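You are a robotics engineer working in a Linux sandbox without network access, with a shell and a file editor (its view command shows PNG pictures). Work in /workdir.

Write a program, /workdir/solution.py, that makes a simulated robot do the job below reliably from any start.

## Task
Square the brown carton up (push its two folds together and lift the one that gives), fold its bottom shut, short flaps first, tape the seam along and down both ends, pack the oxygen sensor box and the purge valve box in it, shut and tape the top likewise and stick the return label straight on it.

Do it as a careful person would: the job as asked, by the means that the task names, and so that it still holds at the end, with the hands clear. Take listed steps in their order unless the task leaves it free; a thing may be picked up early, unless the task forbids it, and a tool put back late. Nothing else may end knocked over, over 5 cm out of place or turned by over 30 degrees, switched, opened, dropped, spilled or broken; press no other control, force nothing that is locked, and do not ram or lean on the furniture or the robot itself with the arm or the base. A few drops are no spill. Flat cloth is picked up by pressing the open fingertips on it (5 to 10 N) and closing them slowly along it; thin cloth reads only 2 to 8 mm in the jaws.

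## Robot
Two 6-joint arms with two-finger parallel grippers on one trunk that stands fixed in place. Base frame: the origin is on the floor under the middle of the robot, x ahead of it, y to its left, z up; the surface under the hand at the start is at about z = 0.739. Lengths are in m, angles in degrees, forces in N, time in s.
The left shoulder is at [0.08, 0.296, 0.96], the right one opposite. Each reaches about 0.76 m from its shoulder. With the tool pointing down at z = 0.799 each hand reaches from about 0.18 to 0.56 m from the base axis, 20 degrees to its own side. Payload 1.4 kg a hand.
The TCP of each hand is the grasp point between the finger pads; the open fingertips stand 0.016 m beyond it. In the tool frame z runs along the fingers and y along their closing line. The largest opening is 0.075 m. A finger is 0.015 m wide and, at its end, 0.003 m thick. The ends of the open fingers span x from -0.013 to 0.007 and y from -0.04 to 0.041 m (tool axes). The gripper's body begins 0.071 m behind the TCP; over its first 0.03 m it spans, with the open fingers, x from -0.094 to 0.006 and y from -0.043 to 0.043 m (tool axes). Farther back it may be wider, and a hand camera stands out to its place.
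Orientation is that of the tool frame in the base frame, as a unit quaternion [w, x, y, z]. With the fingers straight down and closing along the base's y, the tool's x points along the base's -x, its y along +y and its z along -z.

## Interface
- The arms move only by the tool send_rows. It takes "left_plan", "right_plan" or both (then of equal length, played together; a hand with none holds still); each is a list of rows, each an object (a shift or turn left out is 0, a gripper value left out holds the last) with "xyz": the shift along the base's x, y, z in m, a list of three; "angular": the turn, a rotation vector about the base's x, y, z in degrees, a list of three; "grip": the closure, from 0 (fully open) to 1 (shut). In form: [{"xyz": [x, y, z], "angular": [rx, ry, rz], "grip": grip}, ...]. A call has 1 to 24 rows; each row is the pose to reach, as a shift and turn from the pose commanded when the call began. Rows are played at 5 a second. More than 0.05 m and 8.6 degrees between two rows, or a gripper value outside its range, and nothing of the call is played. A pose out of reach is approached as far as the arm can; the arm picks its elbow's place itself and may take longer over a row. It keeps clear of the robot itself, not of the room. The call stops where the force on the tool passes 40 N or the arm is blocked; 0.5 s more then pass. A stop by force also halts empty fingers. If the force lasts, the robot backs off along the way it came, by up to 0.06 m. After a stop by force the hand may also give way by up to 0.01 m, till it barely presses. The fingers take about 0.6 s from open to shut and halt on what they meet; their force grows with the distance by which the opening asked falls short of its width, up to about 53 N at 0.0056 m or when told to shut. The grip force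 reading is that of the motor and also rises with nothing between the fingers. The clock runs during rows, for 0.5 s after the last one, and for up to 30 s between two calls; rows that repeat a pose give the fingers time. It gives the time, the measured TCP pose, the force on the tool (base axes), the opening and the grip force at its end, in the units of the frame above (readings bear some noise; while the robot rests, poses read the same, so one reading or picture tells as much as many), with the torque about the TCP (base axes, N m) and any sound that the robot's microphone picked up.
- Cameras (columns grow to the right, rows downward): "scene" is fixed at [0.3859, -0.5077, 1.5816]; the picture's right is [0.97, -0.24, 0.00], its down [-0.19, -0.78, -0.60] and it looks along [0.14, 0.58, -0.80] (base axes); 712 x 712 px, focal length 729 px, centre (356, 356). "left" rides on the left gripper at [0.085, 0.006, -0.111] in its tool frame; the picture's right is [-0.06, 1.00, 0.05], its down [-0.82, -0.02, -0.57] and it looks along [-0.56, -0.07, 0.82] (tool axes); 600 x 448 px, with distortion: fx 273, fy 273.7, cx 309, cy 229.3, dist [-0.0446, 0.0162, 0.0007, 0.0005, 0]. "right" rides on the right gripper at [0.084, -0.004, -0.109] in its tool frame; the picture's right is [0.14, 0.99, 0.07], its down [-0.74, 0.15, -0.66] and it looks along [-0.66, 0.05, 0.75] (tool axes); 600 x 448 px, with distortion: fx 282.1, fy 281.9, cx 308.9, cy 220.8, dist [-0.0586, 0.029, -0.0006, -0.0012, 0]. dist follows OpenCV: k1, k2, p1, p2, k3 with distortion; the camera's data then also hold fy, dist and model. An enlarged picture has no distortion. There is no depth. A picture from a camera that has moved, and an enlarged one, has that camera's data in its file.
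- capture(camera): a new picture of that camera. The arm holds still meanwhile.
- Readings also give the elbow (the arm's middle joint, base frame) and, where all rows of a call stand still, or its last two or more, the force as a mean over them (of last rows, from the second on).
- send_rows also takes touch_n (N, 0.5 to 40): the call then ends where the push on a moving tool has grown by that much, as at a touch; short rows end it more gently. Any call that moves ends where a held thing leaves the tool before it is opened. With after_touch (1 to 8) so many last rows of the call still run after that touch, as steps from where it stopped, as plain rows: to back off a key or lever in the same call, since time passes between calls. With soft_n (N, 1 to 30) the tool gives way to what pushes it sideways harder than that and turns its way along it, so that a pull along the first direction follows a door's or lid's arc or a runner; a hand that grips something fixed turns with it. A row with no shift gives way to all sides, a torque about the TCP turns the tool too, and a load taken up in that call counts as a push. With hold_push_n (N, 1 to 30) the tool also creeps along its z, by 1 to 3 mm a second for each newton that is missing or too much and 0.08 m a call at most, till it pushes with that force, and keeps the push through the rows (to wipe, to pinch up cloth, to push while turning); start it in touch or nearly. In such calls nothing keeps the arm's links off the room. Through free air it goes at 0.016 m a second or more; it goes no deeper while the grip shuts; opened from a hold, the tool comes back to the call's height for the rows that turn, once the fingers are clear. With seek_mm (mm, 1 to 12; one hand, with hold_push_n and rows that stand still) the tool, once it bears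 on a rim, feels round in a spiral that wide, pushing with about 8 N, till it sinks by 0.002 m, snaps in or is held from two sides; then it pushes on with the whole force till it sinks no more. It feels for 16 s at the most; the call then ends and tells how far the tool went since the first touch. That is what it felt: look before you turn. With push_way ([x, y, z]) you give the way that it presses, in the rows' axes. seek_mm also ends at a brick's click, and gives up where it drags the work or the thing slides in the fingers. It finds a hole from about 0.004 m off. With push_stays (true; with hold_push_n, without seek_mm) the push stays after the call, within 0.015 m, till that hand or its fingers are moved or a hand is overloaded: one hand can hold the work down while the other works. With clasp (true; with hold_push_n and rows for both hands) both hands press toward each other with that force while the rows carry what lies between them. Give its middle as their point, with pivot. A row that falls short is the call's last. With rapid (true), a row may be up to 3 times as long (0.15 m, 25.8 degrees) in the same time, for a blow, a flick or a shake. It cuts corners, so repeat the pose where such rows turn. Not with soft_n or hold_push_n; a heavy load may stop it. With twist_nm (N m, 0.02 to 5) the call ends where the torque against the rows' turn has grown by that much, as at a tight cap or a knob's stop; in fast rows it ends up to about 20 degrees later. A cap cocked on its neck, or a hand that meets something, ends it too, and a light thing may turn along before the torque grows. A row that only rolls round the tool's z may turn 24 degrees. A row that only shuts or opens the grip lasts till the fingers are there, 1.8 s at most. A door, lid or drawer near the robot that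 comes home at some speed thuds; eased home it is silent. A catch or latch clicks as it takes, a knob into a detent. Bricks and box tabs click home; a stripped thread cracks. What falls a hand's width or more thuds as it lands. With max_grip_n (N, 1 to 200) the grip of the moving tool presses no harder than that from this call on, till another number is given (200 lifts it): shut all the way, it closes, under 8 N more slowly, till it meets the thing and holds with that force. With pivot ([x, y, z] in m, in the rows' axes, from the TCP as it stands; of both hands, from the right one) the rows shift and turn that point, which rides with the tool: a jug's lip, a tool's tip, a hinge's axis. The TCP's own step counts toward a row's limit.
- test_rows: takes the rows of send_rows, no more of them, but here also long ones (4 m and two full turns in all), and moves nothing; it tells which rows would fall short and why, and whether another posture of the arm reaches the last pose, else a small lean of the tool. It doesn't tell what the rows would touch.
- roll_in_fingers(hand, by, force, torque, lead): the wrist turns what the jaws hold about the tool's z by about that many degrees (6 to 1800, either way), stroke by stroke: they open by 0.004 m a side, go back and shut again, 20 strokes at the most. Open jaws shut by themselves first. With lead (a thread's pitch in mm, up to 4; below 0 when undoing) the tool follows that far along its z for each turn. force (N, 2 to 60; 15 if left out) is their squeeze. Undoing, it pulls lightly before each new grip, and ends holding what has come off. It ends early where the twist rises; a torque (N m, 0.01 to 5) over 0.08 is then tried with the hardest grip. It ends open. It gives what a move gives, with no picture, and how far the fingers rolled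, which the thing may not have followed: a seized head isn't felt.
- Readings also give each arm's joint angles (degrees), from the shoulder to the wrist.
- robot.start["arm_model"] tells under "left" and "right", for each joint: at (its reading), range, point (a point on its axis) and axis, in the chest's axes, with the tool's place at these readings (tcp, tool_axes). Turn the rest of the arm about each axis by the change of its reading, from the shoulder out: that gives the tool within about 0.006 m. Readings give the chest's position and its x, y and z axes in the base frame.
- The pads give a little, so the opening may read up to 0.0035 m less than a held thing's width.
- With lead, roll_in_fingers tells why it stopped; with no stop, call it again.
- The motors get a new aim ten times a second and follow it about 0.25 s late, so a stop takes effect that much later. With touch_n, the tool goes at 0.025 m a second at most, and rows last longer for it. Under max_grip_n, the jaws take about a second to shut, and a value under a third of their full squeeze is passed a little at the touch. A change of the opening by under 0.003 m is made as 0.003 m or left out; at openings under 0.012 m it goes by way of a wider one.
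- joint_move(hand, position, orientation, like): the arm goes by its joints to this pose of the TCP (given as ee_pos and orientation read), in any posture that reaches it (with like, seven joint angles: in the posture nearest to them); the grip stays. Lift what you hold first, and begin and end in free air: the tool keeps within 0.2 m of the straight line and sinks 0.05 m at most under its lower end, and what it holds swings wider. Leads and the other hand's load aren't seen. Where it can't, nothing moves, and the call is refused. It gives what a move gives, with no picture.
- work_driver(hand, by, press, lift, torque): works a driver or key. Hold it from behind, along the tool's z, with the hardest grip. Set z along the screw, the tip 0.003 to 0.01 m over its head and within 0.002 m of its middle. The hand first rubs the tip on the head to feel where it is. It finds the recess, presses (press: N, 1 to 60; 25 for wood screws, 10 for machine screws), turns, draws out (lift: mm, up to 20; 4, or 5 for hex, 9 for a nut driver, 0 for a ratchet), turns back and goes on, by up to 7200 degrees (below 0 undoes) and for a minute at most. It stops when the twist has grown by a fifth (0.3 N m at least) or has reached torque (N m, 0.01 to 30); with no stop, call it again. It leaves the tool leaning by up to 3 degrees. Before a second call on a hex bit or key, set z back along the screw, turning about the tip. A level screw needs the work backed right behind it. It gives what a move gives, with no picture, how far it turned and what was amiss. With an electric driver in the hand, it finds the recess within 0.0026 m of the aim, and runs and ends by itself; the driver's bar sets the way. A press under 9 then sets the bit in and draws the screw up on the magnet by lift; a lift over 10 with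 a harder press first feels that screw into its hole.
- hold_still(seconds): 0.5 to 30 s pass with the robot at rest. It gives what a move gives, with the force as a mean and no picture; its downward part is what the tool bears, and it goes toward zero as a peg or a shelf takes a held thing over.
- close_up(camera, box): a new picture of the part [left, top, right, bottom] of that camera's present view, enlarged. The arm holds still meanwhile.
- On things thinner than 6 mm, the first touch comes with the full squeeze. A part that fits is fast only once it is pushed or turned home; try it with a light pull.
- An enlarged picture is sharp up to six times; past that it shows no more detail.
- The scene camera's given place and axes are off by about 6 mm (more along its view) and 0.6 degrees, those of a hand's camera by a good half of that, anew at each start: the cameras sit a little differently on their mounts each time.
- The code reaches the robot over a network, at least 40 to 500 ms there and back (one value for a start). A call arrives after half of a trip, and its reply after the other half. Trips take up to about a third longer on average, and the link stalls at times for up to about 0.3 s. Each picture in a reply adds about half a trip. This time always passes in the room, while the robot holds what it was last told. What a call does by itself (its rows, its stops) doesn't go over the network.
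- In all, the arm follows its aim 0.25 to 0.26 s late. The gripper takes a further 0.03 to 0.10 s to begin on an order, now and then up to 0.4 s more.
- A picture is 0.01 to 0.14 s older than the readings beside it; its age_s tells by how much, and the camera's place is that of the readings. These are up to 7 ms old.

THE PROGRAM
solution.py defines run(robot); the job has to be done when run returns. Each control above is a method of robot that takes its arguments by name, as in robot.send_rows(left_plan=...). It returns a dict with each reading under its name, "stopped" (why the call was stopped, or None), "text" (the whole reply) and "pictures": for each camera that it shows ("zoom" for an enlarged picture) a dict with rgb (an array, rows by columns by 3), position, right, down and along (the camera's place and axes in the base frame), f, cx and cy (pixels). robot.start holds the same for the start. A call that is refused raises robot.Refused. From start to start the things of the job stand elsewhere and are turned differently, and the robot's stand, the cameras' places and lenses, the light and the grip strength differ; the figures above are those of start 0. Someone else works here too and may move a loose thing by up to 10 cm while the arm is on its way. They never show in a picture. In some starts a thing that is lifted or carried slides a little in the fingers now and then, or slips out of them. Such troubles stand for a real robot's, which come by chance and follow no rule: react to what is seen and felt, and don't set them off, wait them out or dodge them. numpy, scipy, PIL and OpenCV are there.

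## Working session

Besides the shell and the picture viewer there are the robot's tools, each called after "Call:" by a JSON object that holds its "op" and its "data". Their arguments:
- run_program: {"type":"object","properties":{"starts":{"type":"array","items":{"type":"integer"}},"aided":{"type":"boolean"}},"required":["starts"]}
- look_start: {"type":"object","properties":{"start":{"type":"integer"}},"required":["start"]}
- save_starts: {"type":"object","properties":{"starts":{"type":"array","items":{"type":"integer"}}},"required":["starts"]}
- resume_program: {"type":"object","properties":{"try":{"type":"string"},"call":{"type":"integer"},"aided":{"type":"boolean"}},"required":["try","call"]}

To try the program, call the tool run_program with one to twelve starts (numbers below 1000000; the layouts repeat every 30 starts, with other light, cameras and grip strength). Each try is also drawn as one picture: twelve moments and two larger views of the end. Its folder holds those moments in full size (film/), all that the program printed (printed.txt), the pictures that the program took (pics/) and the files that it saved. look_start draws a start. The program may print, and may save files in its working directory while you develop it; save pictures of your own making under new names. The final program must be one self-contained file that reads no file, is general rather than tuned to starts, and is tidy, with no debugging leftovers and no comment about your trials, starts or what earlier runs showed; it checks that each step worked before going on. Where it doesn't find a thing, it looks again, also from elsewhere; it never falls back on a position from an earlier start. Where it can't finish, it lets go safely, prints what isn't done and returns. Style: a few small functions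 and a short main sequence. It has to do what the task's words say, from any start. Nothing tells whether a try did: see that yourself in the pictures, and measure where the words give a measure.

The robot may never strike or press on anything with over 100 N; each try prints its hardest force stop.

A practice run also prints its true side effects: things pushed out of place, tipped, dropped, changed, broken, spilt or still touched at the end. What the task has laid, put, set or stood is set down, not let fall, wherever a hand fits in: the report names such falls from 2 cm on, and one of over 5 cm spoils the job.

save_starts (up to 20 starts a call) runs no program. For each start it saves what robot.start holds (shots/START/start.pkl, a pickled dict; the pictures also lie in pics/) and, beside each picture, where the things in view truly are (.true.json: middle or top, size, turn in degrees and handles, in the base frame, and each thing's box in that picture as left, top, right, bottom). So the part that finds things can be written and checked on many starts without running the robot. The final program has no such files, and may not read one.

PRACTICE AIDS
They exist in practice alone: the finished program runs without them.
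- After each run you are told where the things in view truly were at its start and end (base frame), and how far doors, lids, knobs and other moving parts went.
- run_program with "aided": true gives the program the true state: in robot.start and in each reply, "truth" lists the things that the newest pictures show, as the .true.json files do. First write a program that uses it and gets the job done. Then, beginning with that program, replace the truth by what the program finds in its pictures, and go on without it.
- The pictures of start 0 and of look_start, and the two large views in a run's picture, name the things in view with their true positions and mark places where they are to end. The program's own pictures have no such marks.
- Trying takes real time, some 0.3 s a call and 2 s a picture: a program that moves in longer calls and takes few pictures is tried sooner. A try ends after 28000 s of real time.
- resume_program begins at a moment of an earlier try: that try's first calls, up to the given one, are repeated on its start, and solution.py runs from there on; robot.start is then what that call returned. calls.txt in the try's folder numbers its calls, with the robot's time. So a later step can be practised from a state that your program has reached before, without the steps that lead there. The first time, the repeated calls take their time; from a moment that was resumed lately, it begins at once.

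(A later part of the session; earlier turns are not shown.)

```bash
cd /workdir && cat src/c_camera.py src/c2_shapes.py src/d_survey.py src/e_fit.py
```

```text
# ------------------------------------------------------------------- cameras

class View:
    """A picture from a hand's camera, with the true place from which it was taken."""

    def __init__(self, arms, hand):
        arm, picture = arms[hand], arms.robot.capture(camera=hand)["pictures"][hand]
        self.hand, self.rgb = hand, np.ascontiguousarray(picture["rgb"], np.uint8)
        self.lens = np.array([[picture["f"], 0, picture["cx"] - 0.5],
                              [0, picture.get("fy", picture["f"]), picture["cy"] - 0.5], [0, 0, 1]])
        self.distortion = np.array(picture.get("dist", np.zeros(5)), float)
        self.mount = arm.mount = inv(arm.read) @ camera_pose(picture)
        self.joints = {name: arms[name].joints() for name in HANDS}
        self.widths = {name: arms[name].width for name in HANDS}
        self.place(arm)
        self.tones = np.log(cv2.GaussianBlur(self.rgb, (0, 0), 0.7).astype(np.float32) + 60)
        self.hidden, self.maps = robot_mask(self, arms), {}

    def coloured(self, colour):
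        if colour not in self.maps:
            self.maps[colour] = colour_map(self, colour)
        return self.maps[colour]

    def place(self, arm):
        self.tool = arm.stand @ tool_pose(self.hand, self.joints[self.hand] + arm.zero)
        self.frame = self.tool @ self.mount @ arm.eye
        self.origin = self.frame[:3, 3]
        return self.frame

    def pixels(self, points):
        """Where points show in the picture; far outside of it for those out of view."""
        seen = apply(inv(self.frame), points)
        depth = np.maximum(seen[..., 2], 0.45 * np.linalg.norm(seen, axis=-1) + 1e-9)
        x, y = seen[..., 0] / depth, seen[..., 1] / depth
        (k1, k2, p1, p2, k3), r = self.distortion, x * x + y * y
        gain = 1 + r * (k1 + r * (k2 + r * k3))
        bent = np.stack([x * gain + 2 * p1 * x * y + p2 * (r + 2 * x * x),
                         y * gain + 2 * p2 * x * y + p1 * (r + 2 * y * y)], axis=-1)
        return np.where(seen[..., 2:] > 0, bent * self.lens[[0, 1], [0, 1]] + self.lens[:2, 2], -1e4)

    def bearings(self, pixels):
        """Unit rays through pixels, in the camera's axes."""
        flat = cv2.undistortPoints(np.asarray(pixels, float).reshape(-1, 1, 2), self.lens, self.distortion)[:, 0]
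        rays = np.c_[flat, np.ones(len(flat))]
        return rays / np.linalg.norm(rays, axis=1, keepdims=True)


def features(view):
    """Bearings and descriptors of the marks in a picture, without those on the gripper."""
    grey = cv2.cvtColor(view.rgb, cv2.COLOR_RGB2GRAY)
    gripper = [(0.006, y, z) for z, half in ((0.02, 0.045), (-0.055, 0.068), (-0.1, 0.068)) for y in (-half, half)]
    free = np.full(grey.shape, 255, np.uint8)
    cv2.fillConvexPoly(free, cv2.convexHull(view.pixels(apply(view.tool, gripper)).astype(np.int32)), 0)
    marks, looks = cv2.SIFT_create(1800, contrastThreshold=0.02).detectAndCompute(grey, free)
    if len(marks) < 2:
        return np.tile(Z, (2, 1)), np.zeros((2, 128), np.float32)
    return view.bearings(np.array([mark.pt for mark in marks]) - 0.25), np.sqrt(looks / looks.sum(1, keepdims=True))


def shared_marks(first, second):
    """The bearings, in either picture, of the marks that both show."""
    likeness = first[1] @ second[1].T
    rows, best, mutual = np.arange(len(likeness)), likeness.argmax(1), likeness.argmax(0)
    gap = 1 - likeness[rows, best]
    likeness[rows, best] = 0
    clear = (gap < 0.6 * (1 - likeness.max(1))) & (mutual[best] == rows)
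    a, b = first[0][clear], second[0][best[clear]]
    if len(a) >= 15:
        agree = cv2.findEssentialMat(a[:, :2] / a[:, 2:], b[:, :2] / b[:, 2:], np.eye(3), cv2.USAC_MAGSAC, 0.999, 0.004)[1]
        if agree is not None and agree.sum() >= 15:
            keep = np.flatnonzero(agree)
            keep = keep[np.linspace(0, len(keep) - 1, min(len(keep), 100)).astype(int)]
            return a[keep], b[keep]
    return a[:0], b[:0]


class Calibration:
    """Finds the errors of the joints' zeros and of the cameras' mounts that make all the views agree."""
    SPREAD = np.tile(vec(0.4, 0.4, 0.4, 2.5, 2, 3, 0.003, 0.003, 0.004, 0.3, 0.3, 0.3), 2)

    def __init__(self, arms, views):
        self.arms, self.views = arms, views
        marks = [features(view) for view in views]
        pairs = [(i, j, *shared_marks(marks[i], marks[j])) for i in range(len(views)) for j in range(i)]
        self.seen_in = [np.concatenate([np.full(len(pair[2]), pair[k]) for pair in pairs]) for k in (0, 1)]
        self.rays = [np.concatenate([pair[k] for pair in pairs]) for k in (2, 3)]
        self.errors = fit(self.misses, np.zeros(24), self.SPREAD, (30, 15, 8, 4, 2, 1, 0.6, 0.6))
        self.adopt(self.errors)
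        for view in views:
            view.hidden = robot_mask(view, arms)

    def adopt(self, errors):
        for arm, error in zip(self.arms.values(), errors.reshape(2, 12)):
            arm.zero, arm.eye = error[:6].copy(), pose(error[6:9], from_turn(error[9:]))
        return np.array([view.place(self.arms[view.hand]) for view in self.views])

    def misses(self, errors):
        frames = self.adopt(errors)
        a, b = (np.einsum("nij,nj->ni", frames[k, :3, :3], ray) for k, ray in zip(self.seen_in, self.rays))
        base = frames[self.seen_in[0], :3, 3] - frames[self.seen_in[1], :3, 3]
        base /= np.linalg.norm(base, axis=1, keepdims=True)
        planes = np.cross(base, a), np.cross(base, b)
        return 275 * np.sum(planes[0] * b, 1) / np.sqrt(np.sum(planes[0] ** 2 + planes[1] ** 2, 1) + 1e-4)

    def level_on(self, rough):
        """Refines the errors on the flat carton, takes its plane for the level and gives its frame."""
        def placed(x):
            return rough @ pose(x[:3], from_turn(x[3:]))

        def shape(x):
            return carton_blocks(placed(x) @ tube_middle(2), 2)

        spread = vec(0.03, 0.03, 0.02, 2, 2, 5)
        x = fit_shape(self.views, shape, np.zeros(6), spread, "brown")[0]
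        edges = [find_edges(view, shape(x), "brown", 3, 0.02) for view in self.views]
        x = fit(lambda x: np.r_[self.misses(x[6:]), edge_misses(self.views, edges, shape(x[:6]))],
                np.zeros(30), np.r_[spread, self.SPREAD], (1.5, 0.8, 0.6, 0.6), np.r_[x, self.errors])
        tilted = placed(x[:6])
        level = pose(tilted[:3, 3], rot(Z, heading(tilted[:3, 0])))
        for arm in self.arms.values():
            arm.stand = level @ inv(tilted)
        self.adopt(x[6:])
        for arm in self.arms.values():
            arm.goal = arm.at()
        return level


# -------------------------------------------------------------------- shapes

BOARD, LONG, SHORT, DEEP, FLAP, SLOT = 0.0035, 0.24, 0.17, 0.101, 0.0865, 0.007
FRONT, RIGHT, BACK, LEFT = range(4)
BOTTOM, TOP = -1, 1


def tube_middle(opening):
    """The carton's frame, from the outside of its front wall: x along that wall, y toward the top end, z inwards."""
    return pose(BOARD * Z + SHORT / 2 * vec(cosd(opening), 0, sind(opening)))


def wall_frames(opening):
    """The middle of each wall in the carton's frame: x along the wall, y along the tube, z inwards."""
    rise = SHORT * vec(cosd(opening), 0, sind(opening))
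    a, b = (-LONG * X - rise) / 2, (LONG * X - rise) / 2
    creases = (a, b, b + rise, a + rise, a)
    return [pose((creases[k] + creases[k + 1]) / 2, rot(-Y, angle)) @ pose(-BOARD / 2 * Z)
            for k, angle in enumerate((0, opening, 180, 180 + opening))]


def flap_frame(walls, end, side, angle):
    """On a flap's crease: x along it, y toward the top end while it is unfolded, z inwards."""
    return walls[side] @ pose(end * (DEEP / 2 - BOARD * (side % 2)) * Y, rot(X, end * angle))


def carton_blocks(frame, opening, flaps=np.zeros(8)):
    walls, blocks = wall_frames(opening), []
    for side, span in enumerate((LONG, SHORT, LONG, SHORT)):
        blocks.append((frame @ walls[side], vec(span, DEEP, BOARD) / 2))
        for end, angle in ((BOTTOM, flaps[side]), (TOP, flaps[4 + side])):
            blocks.append((frame @ flap_frame(walls, end, side, angle) @ pose(end * FLAP / 2 * Y),
                           vec(span - SLOT, FLAP, BOARD) / 2))
    return blocks


def corners(low, high):
    return np.array([(x, y, z) for x in (low[0], high[0]) for y in (low[1], high[1]) for z in (low[2], high[2])])


def arm_hulls(hand, q, width):
    """The arm as convex pieces, each given by its corners."""
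    frames = link_frames(hand, q)
    sections = ((0.016, -0.007, 0.003), (-0.024, -0.04, 0.011), (-0.056, -0.09, 0.027))
    hand_pieces = [[(x, side * (width / 2 + y), z) for z, back, thick in sections[k:k + 2]
                    for x in (back, 0.007) for y in (0, thick)] for side in (-1, 1) for k in (0, 1)]
    hand_pieces += [corners((-0.094, -0.047, -0.09), (0.007, 0.047, -0.055)),
                    corners((-0.076, -0.032, -0.2), (-0.012, 0.032, -0.09)),
                    corners((-0.02, -0.008, -0.13), (0.08, 0.008, -0.114)),
                    corners((0.072, -0.018, -0.135), (0.104, 0.018, -0.103))]
    return [apply(frames[6], piece) for piece in hand_pieces] + [
        apply(frames[3], corners((-0.035, -0.04, -0.035), (0.108, 0.04, 0.1))),
        apply(frames[2], corners((-0.04, -0.04, 0.0), (0.25, 0.04, 0.095))),
        apply(frames[1], corners((-0.04, -0.045, -0.04), (0.04, 0.045, 0.3)))]


LOOKOUTS = (((-25, 32, 68, 81, 9, 42), (25, 20, 94, 79, 12, 54)),
            ((-45, -22, 131, 25, -18, 99), (13, 8, 53, 80, -35, 106)),
            ((-48, -2, 92, 79, -46, 78), (-36, -2, 134, 29, -52, 51)),
            ((22, -14, 95, 79, 4, 73), (-44, 22, 112, 42, -54, 33)),
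            ((-31, 31, 82, 81, -26, -7), (17, 28, 75, 80, -3, -43)),
            ((3, 8, 133, 11, 51, -89), (20, -12, 72, 80, 50, -101)),
            ((0, 15, 54, 77, 54, -105), (54, -12, 120, 42, 53, -77)),
            ((-25, 0, 100, 80, 0, -10), (-15, 0, 100, 80, 0, 10)))


def look_around(arms):
    views = []
    for postures in LOOKOUTS:
        arms.swing(dict(left=1, right=1), **{hand: tool_pose(hand, vec(*q)) for hand, q in zip(HANDS, postures)})
        views += [View(arms, hand) for hand in HANDS]
    return views


# ------------------------------------------------- fitting shapes to pictures

def colour_map(view, colour):
    """From 0 to 1 for each pixel: how well it has that colour."""
    r, g, b = np.log(cv2.GaussianBlur(view.rgb, (0, 0), 0.8).astype(np.float32) + 6).transpose(2, 0, 1)
    margins = {"brown": (r - b - 0.3, 2 * (g - b - 0.1), 0.75 - r + g, 2 * (r - g + 0.02), r - 3.7),
               "blue": (b - r - 0.75, 2 * (b - g - 0.2)),
               "green": (g - r - 0.55, 2 * (g - b - 0.15)),
               "red": (r - g - 0.7, 0.45 - g + b)}[colour]
    return np.clip(0.5 + 4 * np.min(margins, axis=0), 0, 1)


def robot_mask(view, arms):
    mask = np.zeros(view.rgb.shape[:2], np.uint8)
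    for hand, arm in arms.items():
        for hull in arm_hulls(hand, view.joints[hand] + arm.zero, view.widths[hand])[:5 if hand == view.hand else None]:
            pixels = view.pixels(apply(arm.stand, hull))
            if pixels.min() > -5e3:
                cv2.fillConvexPoly(mask, cv2.convexHull(pixels.astype(np.int32)), 1)
    return cv2.dilate(mask, np.ones((7, 7), np.uint8))


def sample(image, pixels, outside=0):
    x, y = np.asarray(pixels, np.float32).reshape(len(pixels), -1, 2).transpose(2, 0, 1)
    found = cv2.remap(image, x, y, cv2.INTER_LINEAR, borderValue=outside)
    return found.reshape(pixels.shape[:-1] + image.shape[2:])


def first_hits(blocks, origin, rays):
    """How far each ray gets before it meets a block, and which way the face there looks."""
    reach, facing = np.full(len(rays), np.inf), np.zeros((len(rays), 3))
    for T, half in blocks:
        start, along = apply(inv(T), origin), rays @ T[:3, :3] + 1e-12
        enter, leave = (-np.sign(along) * half - start) / along, (np.sign(along) * half - start) / along
        far = enter.max(1)
        hit = (far < leave.min(1)) & (far > 0) & (far < reach)
        reach[hit], facing[hit] = far[hit], T[:3, :3].T[enter.argmax(1)[hit]]
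    return reach, facing


def outline(view, blocks, spacing):
    """Points on the blocks' outlines that the view shows: block, place on it, outward way in the picture, and
    whether something other than the blocks lies behind."""
    found = []
    for k, (T, half) in enumerate(blocks):
        eye = apply(inv(T), view.origin)
        for a, b, c in ((0, 1, 2), (1, 2, 0), (2, 0, 1)):
            count = int(2 * half[a] / spacing)
            for sb, sc in ((1, 1), (1, -1), (-1, 1), (-1, -1)):
                if count and (sb * eye[b] > half[b]) != (sc * eye[c] > half[c]):
                    out = sb * np.eye(3)[b] + sc * np.eye(3)[c]
                    found += [np.r_[k, (out + np.eye(3)[a] * ((2 * i + 1) / count - 1)) * half, T[:3, a], T[:3, :3] @ out]
                              for i in range(count)]
    found = np.array(found)
    index, local, along, out = found[:, 0].astype(int), found[:, 1:4], found[:, 4:7], found[:, 7:]
    sight = on_blocks(blocks, index, local) - view.origin
    across = np.cross(sight, along)
    across *= (np.sign(np.sum(across * out, 1)) * np.linalg.norm(sight, axis=1) / np.linalg.norm(across, axis=1))[:, None]
    (inner, inner_face), (outer, outer_face) = (first_hits(blocks, view.origin, sight + s * across) for s in (-0.003, 0.01))
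    pixels = view.pixels(view.origin + sight)
    normals = view.pixels(view.origin + sight + 0.003 * across) - pixels
    tangents = view.pixels(view.origin + sight + 0.001 * along) - pixels + 1e-9
    sideways = tangents[:, ::-1] * (1, -1) / np.linalg.norm(tangents, axis=1, keepdims=True)
    sideways *= np.sign(np.sum(sideways * normals, 1))[:, None]
    shown = (first_hits(blocks, view.origin, sight)[0] > 0.995) & (outer > 0.97)
    shown &= (outer > 1.05) | (abs(np.sum(inner_face * outer_face, 1)) < 0.9)
    return index[shown], local[shown], pixels[shown], sideways[shown], np.isinf(outer[shown])


def on_blocks(blocks, index, local):
    frames = np.array([T for T, _ in blocks])[index]
    return np.einsum("nij,nj->ni", frames[:, :3, :3], local) + frames[:, :3, 3]


def find_edges(view, blocks, colour, reach, spacing=0.008):
    """Pairs points of the outline with the edges that the picture has within `reach` pixels of them."""
    index, local, pixels, sideways, alone = outline(view, blocks, spacing)
    if not len(index):
        return index, local, pixels, sideways, np.zeros(0, bool)
    steps = np.arange(-reach - 3, reach + 4)
    lines = pixels[:, None] + steps[:, None] * sideways[:, None]
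    tones, own = sample(view.tones, lines), sample(view.coloured(colour), lines)
    hidden = sample(view.hidden, lines, 1) > 0
    change = np.linalg.norm(tones[:, 4:-2] - tones[:, 2:-4], axis=2)
    fitting = own[:, :-6] * np.where(alone[:, None], 1 - own[:, 6:], own[:, 6:]) * ~(hidden[:, :-6] | hidden[:, 6:])
    peaks = np.pad((change[:, 1:-1] >= change[:, :-2]) & (change[:, 1:-1] > change[:, 2:]), ((0, 0), (1, 1)))
    score = peaks * (change > 0.06) * (fitting > 0.3) * np.sqrt(change) * fitting * (1 - 0.5 * abs(steps[3:-3]) / reach)
    rows, best = np.arange(len(index)), np.clip(score.argmax(1), 1, 2 * reach - 1)
    a, b, c = (change[rows, best + k] for k in (-1, 0, 1))
    offset = best - reach + np.clip((a - c) / (2 * (a - 2 * b + c) - 1e-9), -0.5, 0.5)
    seen = ~hidden[:, reach:reach + 7].any(1)
    return index[seen], local[seen], (pixels + offset[:, None] * sideways)[seen], sideways[seen], score[rows, best][seen] > 0


def edge_misses(views, edges, blocks):
    return np.concatenate([np.sum((view.pixels(on_blocks(blocks, index, local)) - at) * way, 1)[found]
                           for view, (index, local, at, way, found) in zip(views, edges)])


def fit_shape(views, shape, start, spread, colour, reaches=(16, 10, 6, 4, 3), spacing=0.008):
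    """Moves the blocks shape(x) onto the edges in the views; gives x and the share of the outline that fits."""
    x = np.array(start, float)
    for reach in reaches:
        edges = [find_edges(view, shape(x), colour, reach, spacing) for view in views]
        x = fit(lambda x: edge_misses(views, edges, shape(x)), start, spread, (reach / 2, reach / 4), x)
    return x, np.sum(abs(edge_misses(views, edges, shape(x))) < 2) / max(1, sum(len(edge[0]) for edge in edges))
```

```bash
cd /workdir && cat src/f_plan.py src/g_bench.py src/h_turn.py
```

```text
# ------------------------------------------------------------------ planning

FINGER_BALLS = ((0, 0.011, 0.003), (0.001, -0.001, 0.005), (-0.013, -0.001, 0.005), (0, -0.015, 0.006), (-0.013, -0.015, 0.006),
                (-0.026, -0.015, 0.006), (-0.002, -0.03, 0.009), (-0.021, -0.03, 0.009), (-0.04, -0.03, 0.009),
                (-0.006, -0.05, 0.014), (-0.035, -0.05, 0.014), (-0.064, -0.05, 0.014))
LINK_BALLS = {6: [(x, y, -0.074, 0.02) for x in (-0.012, -0.044, -0.076) for y in (-0.029, 0, 0.029)]
              + [(-0.044, 0, z, 0.033) for z in (-0.11, -0.14, -0.172)]
              + [(x, 0, -0.122, 0.01) for x in (0, 0.02, 0.04, 0.06)] + [(0.088, 0, -0.119, 0.022)],
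              3: [(0.074, 0, 0.07, 0.038), (0.03, 0, 0.05, 0.035), (0, 0, 0, 0.045)],
              2: [(x, 0, 0.06, 0.04) for x in (0.06, 0.11, 0.16, 0.2)] + [(0, 0, 0, 0.055)],
              1: [(0, 0, z, 0.05) for z in (0.12, 0.2)]}
TRUNK = [(pose((0, 0, 0.88)), vec(0.15, 0.42, 0.04)), (pose((0, 0, 0.45)), vec(0.08, 0.08, 0.45))]


def arm_balls(hand, q, width, held=()):
    """The arm as balls: their middles and radii. The fingers' come first, from their ends on."""
    frames = link_frames(hand, q)
    fingers = [(x, side * (width / 2 + 0.8 * r), z, r) for x, z, r in FINGER_BALLS for side in (-1, 1)]
    groups = [(6, fingers)] + list(LINK_BALLS.items()) + [(6, held)] * (len(held) > 0)
    middles = [np.array(balls)[:, :3] @ np.swapaxes(frames[link][..., :3, :3], -1, -2) + frames[link][..., None, :3, 3]
               for link, balls in groups]
    return np.concatenate(middles, axis=-2), np.concatenate([np.array(balls)[:, 3] for _, balls in groups])


def gaps(middles, radii, blocks, balls=None):
    """How far each ball is from the nearest of the blocks and of the other balls."""
    points = middles.reshape(-1, 3).T.astype(np.float32)
    nearest = np.ones(points.shape[1], np.float32)
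    for T, half in blocks:
        back = inv(T).astype(np.float32)
        out = abs(back[:3, :3] @ points + back[:3, 3:]) - half.astype(np.float32)[:, None]
        nearest = np.minimum(nearest, np.sqrt(np.sum(np.maximum(out, 0) ** 2, 0)) + np.minimum(out.max(0), 0))
    if balls is not None:
        others, sizes = (a[balls[1] > 0.008].astype(np.float32) for a in balls)
        squares = np.sum(others ** 2, 1)[:, None] - 2 * others @ points + np.sum(points ** 2, 0)
        nearest = np.minimum(nearest, np.min(np.sqrt(abs(squares)) - sizes[:, None], 0))
    return nearest.reshape(middles.shape[:-1]) - radii


def risk(hand, T, blocks, balls=None, width=0.0, held=(), touching=6):
    """0 for poses that are well within reach and clear; 1 where a joint is at its limit or the arm touches."""
    q, spare = solve_joints(hand, T)
    middles, radii = arm_balls(hand, q, width, held)
    lack = np.maximum(0, 1 - gaps(middles, radii, blocks + TRUNK, balls) / np.clip(radii, 0.005, 0.022))[..., touching:]
    return np.maximum(0, 1.3 - spare / 10) ** 2 + lack.max(-1) ** 2 + 0.02 * np.sum(lack ** 2, -1)


def leaning(lean_x, lean_y, roll):
    """Tool axes: fingers down and camera toward the robot, rolled, then the fingers' ends swung along x and y."""
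    return from_turn(vec(lean_y, -lean_x, 0)) @ rot(Z, roll) @ aim(-Z, -X)


def fingertip(point, R):
    return pose(point - R @ FINGER_END, R)


def plan_stroke(hand, points, scenes, wish=None, turn=40):
    """Poses that lead the shut fingertips along points; scenes gives the blocks and balls to avoid at some of them."""
    shares = np.linspace(-1, 1, len(points))

    def poses(x, k):
        return fingertip(points[k], leaning(*(x[..., :3] + shares[k] * x[..., 3:6] + shares[k] ** 2 * x[..., 6:]).T))

    def cost(x):
        stops = {k: poses(x, k) for k in scenes}
        return sum(risk(hand, T, *scenes[k]) + (wish(T, k) if wish else 0) for k, T in stops.items()) \
            + np.sum((x[:, 3:] / 150) ** 2, 1)

    bound = np.r_[100, 100, 170, np.full(3, turn), np.full(3, turn / 2)]
    x, worst = search(cost, np.r_[-40, -bound[1:]], bound, 400, 9)
    return [poses(x, k) for k in range(len(points))], worst


def plan_way(hand, start, goal, blocks, balls, width, held=()):
    """Joint postures that lead through free air from one pose to another."""
    a, b = solve_joints(hand, start)[0], solve_joints(hand, goal)[0]
    shares = np.linspace(0, 1, int(np.clip(abs(b - a).max() / 5, 10, 24)))[1:-1, None]

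    def way(x):
        return a + shares * (b - a) + np.sin(np.pi * shares) * x[..., None, :6] + np.sin(2 * np.pi * shares) * x[..., None, 6:]

    def cost(x):
        T = tool_pose(hand, way(x))
        ends = np.broadcast_to([start[:3, 3], goal[:3, 3]], (len(x), 2, 3))
        strides = length(np.diff(np.concatenate([ends[:, :1], T[..., :3, 3], ends[:, 1:]], 1), axis=1))
        return risk(hand, T, blocks, balls, width, held, 0).max(1) + np.sum((x / 120) ** 2, 1) + 20 * np.sum(strides ** 2, 1) / 10

    x = np.zeros(12)
    if risk(hand, tool_pose(hand, way(x)), blocks, balls, width, held, 0).max() > 0.25:
        bound = vec(40, 45, 45, 45, 45, 45, 15, 18, 18, 20, 20, 20)
        x = search(cost, -bound, bound, 120)[0]
    T = tool_pose(hand, way(x))
    return list(T) + [goal], risk(hand, T, blocks, balls, width, held, 0).max()


# ------------------------------------------------- what is known of the work

class Carton:
    def __init__(self, frame, opening=2.0, flaps=np.zeros(8)):
        self.frame, self.opening, self.flaps = frame, opening, np.array(flaps, float)

    def blocks(self):
        return carton_blocks(self.frame, self.opening, self.flaps)

    def moved(self, frame):
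        return Carton(frame, self.opening, self.flaps)

    def upper_end(self):
        return TOP if self.frame[2, 1] > 0 else BOTTOM

    def face(self):
        """The middle of the upper end when it is shut: x along the seam, z up."""
        return self.frame @ turned(X, -90 * self.upper_end()) @ pose((DEEP + BOARD) / 2 * Z)

    def upper_flaps(self):
        return self.flaps[4:] if self.upper_end() == TOP else self.flaps[:4]

    def folded(self, sides, angle):
        carton = self.moved(self.frame)
        carton.upper_flaps()[list(sides)] = angle
        return carton

    def hinge(self, side, angle):
        return self.frame @ flap_frame(wall_frames(self.opening), self.upper_end(), side, angle)

    def on_flap(self, side, angle, radius, off=0.0):
        """A point over the outside of an upper flap."""
        return apply(self.hinge(side, angle), (0, self.upper_end() * radius, -BOARD / 2 - off))

    def flap_polar(self, side, point, off=0.0):
        """The angle and radius that `on_flap` would give the point for."""
        _, up, inward = apply(inv(self.hinge(side, 0)), point)
        radius = np.hypot(up, inward)
        return angle_of(inward, self.upper_end() * up) + angle_of(BOARD / 2 + off, radius), radius

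    def balance(self):
        """Its centre of mass, in its own frame."""
        blocks = carton_blocks(np.eye(4), self.opening, self.flaps)
        return np.average([T[:3, 3] for T, _ in blocks], axis=0, weights=[half.prod() for _, half in blocks])

    def lowest(self):
        return min(T[2, 3] - abs(T[2, :3]) @ half for T, half in self.blocks())

    def at_height(self, z):
        return self.moved(shifted(self.frame, (z - self.lowest()) * Z))


class Bench:
    """The table with the things on it, and the arms' ways between them."""

    def __init__(self, arms, level, carton, things):
        self.arms, self.level, self.carton, self.things = arms, level, carton, things

    def blocks(self, carton=None, without=()):
        table = (pose((0.75, -0.2, self.level - 0.05)), vec(0.55, 1, 0.05))
        return [table] + [block for name, block in self.things.items() if name not in without] + (carton or self.carton).blocks()

    def balls(self, hand, T=None):
        arm = self.arms[hand]
        return arm_balls(hand, solve_joints(hand, arm.goal if T is None else T)[0], arm.width, arm.held)

    def go(self, hand, T, closure=None):
        arm = self.arms[hand]
        for _ in range(2):
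            way, worst = plan_way(hand, arm.goal, T, self.blocks(), self.balls(OTHER[hand]), arm.width, arm.held)
            note("way", hand, worst, 0.6)
            if not self.arms.move(0.22, 40, None if closure is None else {hand: closure}, **{hand: way}):
                return
        raise Failed(f"the {hand} arm's way is blocked")

    def look(self, hand, point, side, distance=0.36):
        """Takes a view of a point, from that side of it as far as the arm can."""
        mount, blocks, other = self.arms[hand].mount, self.blocks(), self.balls(OTHER[hand])
        blocks = [(T, half + 0.02) for T, half in blocks]

        def cost(q):
            T = tool_pose(hand, q)
            sight = point - (T @ mount)[:, :3, 3]
            return risk(hand, T, blocks, other, 0.0, self.arms[hand].held, 0) + 30 * (length(sight) - distance) ** 2 \
                + 8 * (1 - np.sum((T @ mount)[:, :3, :3] @ unit((0, -0.3, 1)) * unit(sight), 1)) + (1 + unit(sight) @ unit(side))

        self.go(hand, tool_pose(hand, search(cost, (-80, -40, 30, -60, -75, -105), (80, 70, 150, 80, 75, 105))[0]))
        return View(self.arms, hand)


# -------------------------------------------------------- turning the carton

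def carry_carton(bench, goal):
    """Lifts the carton between two fingertips, so that it swings as it is to stand, and sets it down in that frame."""
    arms, carton = bench.arms, bench.carton
    pin = carton.balance() + 0.038 * goal[2, :3]
    end = carton.moved(goal).at_height(bench.level)
    tilt = wrap(angle_of(*goal[2, 1:3]) - angle_of(*carton.frame[2, 1:3]))
    stages = [carton.moved(carton.frame @ turned(X, share * tilt)).at_height(bench.level) for share in (0, 0.3, 0.6, 1)]
    start, stop = apply(carton.frame, pin), apply(end.frame, pin)
    heights = [apply(stage.frame, pin)[2] for stage in stages]
    top = max(heights) + 0.015
    points = [vec(*start[:2], z) for z in heights[:3] + [top]] + [vec(*stop[:2], top), stop]
    stages = [stage.moved(shifted(stage.frame, point - apply(stage.frame, pin))) for stage, point in zip(stages + [end, end], points)]
    stages[4:4] = [carton.moved(blend(stages[3].frame, stages[4].frame, share)) for share in (0.25, 0.5, 0.75)]
    scenes = {k: (bench.blocks(stages[k]),) for k in (0, 3, 7, 8)}
    inward = {hand: [SIDE[hand] * stage.frame[:3, 0] for stage in stages] for hand in HANDS}
    paths = {}
    for hand in HANDS:
        tips = [apply(stage.frame, pin - SIDE[hand] * (LONG / 2 + BOARD + 0.002) * X) for stage in stages]
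        paths[hand], cost = plan_stroke(hand, tips, scenes, lambda T, k: 0.3 * (1 - T[:, :3, 2] @ inward[hand][k]), 20)
        note("clasp", hand, cost, 0.4)

    def tips_at(k, gap=0.0):
        return {hand: shifted(paths[hand][k], -gap * inward[hand][k]) for hand in HANDS}

    def squeeze(k):
        return {hand: 4.5 * inward[hand][k] for hand in HANDS}

    for hand, T in tips_at(0, 0.02).items():
        bench.go(hand, T, 1)
    arms.move(0.05, **tips_at(0))
    arms.move(push=squeeze(0), **tips_at(0))
    arms.move(0.07, push=squeeze(0), **{hand: path[1:4] for hand, path in paths.items()})
    arms.move(0.1, push=squeeze(8), **{hand: path[4:8] for hand, path in paths.items()})
    arms.move(0.05, push=squeeze(8), **tips_at(8))
    arms.move(**tips_at(8))
    arms.move(0.08, **tips_at(8, 0.03))
    bench.carton = end
    probe("carried")


def plan_pinch(bench, goal, hand):
    """Poses that scoop up the edge of the lying tube's upper flap and tip the tube over its far edge onto its end."""
    carton, edge = bench.carton, vec(0, -DEEP / 2 - FLAP, (SHORT + BOARD) / 2)
    end = carton.moved(goal).at_height(bench.level)

    def tipped(base, angle, about):
        stage = base.moved(base.frame @ pose(about, rot(X, angle)) @ pose(-about))
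        return stage.at_height(bench.level)

    raised, leant = tipped(carton, -52, edge), tipped(end, 32, -edge)
    stages = [tipped(carton, -SCOOP, edge), raised] \
        + [carton.moved(blend(raised.frame, leant.frame, share)).at_height(bench.level + 0.03) for share in (0, 0.5, 1)] \
        + [leant, tipped(end, 16, -edge), end]

    def poses(x):
        grasp = fingertip(edge + vec(x[..., 2], 0.028, 0), rot(Z, x[..., 0]) @ aim(Y, X) @ rot(Z, 180 * (x[..., 1] > 0)))
        path = [stage.frame @ grasp for stage in stages]
        return [shifted(path[0], apply(carton.frame, edge) - apply(stages[0].frame, edge))] + path + [path[-1] @ pose(-0.05 / cosd(x[..., :1]) * Z)]

    def cost(x):
        return sum(risk(hand, T, blocks, None, 0.03, (), 24) for T, blocks in zip(poses(x), scenes)) + (x[:, 0] / 150) ** 2 + (x[:, 2] / 0.06) ** 2

    scenes = [bench.blocks(stage) for stage in [carton] + stages + [end]]
    x, worst = search(cost, (-65, -1, -0.03), (65, 1, 0.03), 80, 5)
    note("pinch %s" % x.round(1), hand, worst)
    return worst, hand, poses(x)


SCOOP = 18.0


def stand_on_end(bench, goal):
    arms, carton = bench.arms, bench.carton
    _, hand, path = min(plan_pinch(bench, goal, hand) for hand in HANDS)
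    slope = carton.frame[:3, :3] @ rot(X, -SCOOP)
    ready = shifted(path[0], 0.014 * slope[:, 2])
    bench.go(hand, shifted(ready, -0.05 * slope[:, 1]), 0.35)
    probe("ready")
    arms.move(0.08, **{hand: [ready, shifted(ready, 0.025 * Z)]})
    probe("scooped")
    arms.move(0.08, grips={hand: 1}, **{hand: shifted(path[0], 0.06 * Z)})
    probe("pinched")
    arms.move(0.1, 30, **{hand: path[1:6]})
    probe("turn", carton.moved(goal).at_height(bench.level))
    arms.move(0.08, 25, **{hand: path[6:-1]})
    arms.grip(hand, 0.6)
    arms.move(**{hand: path[-1]})
    bench.carton = carton.moved(goal).at_height(bench.level)
    probe("stood")
```

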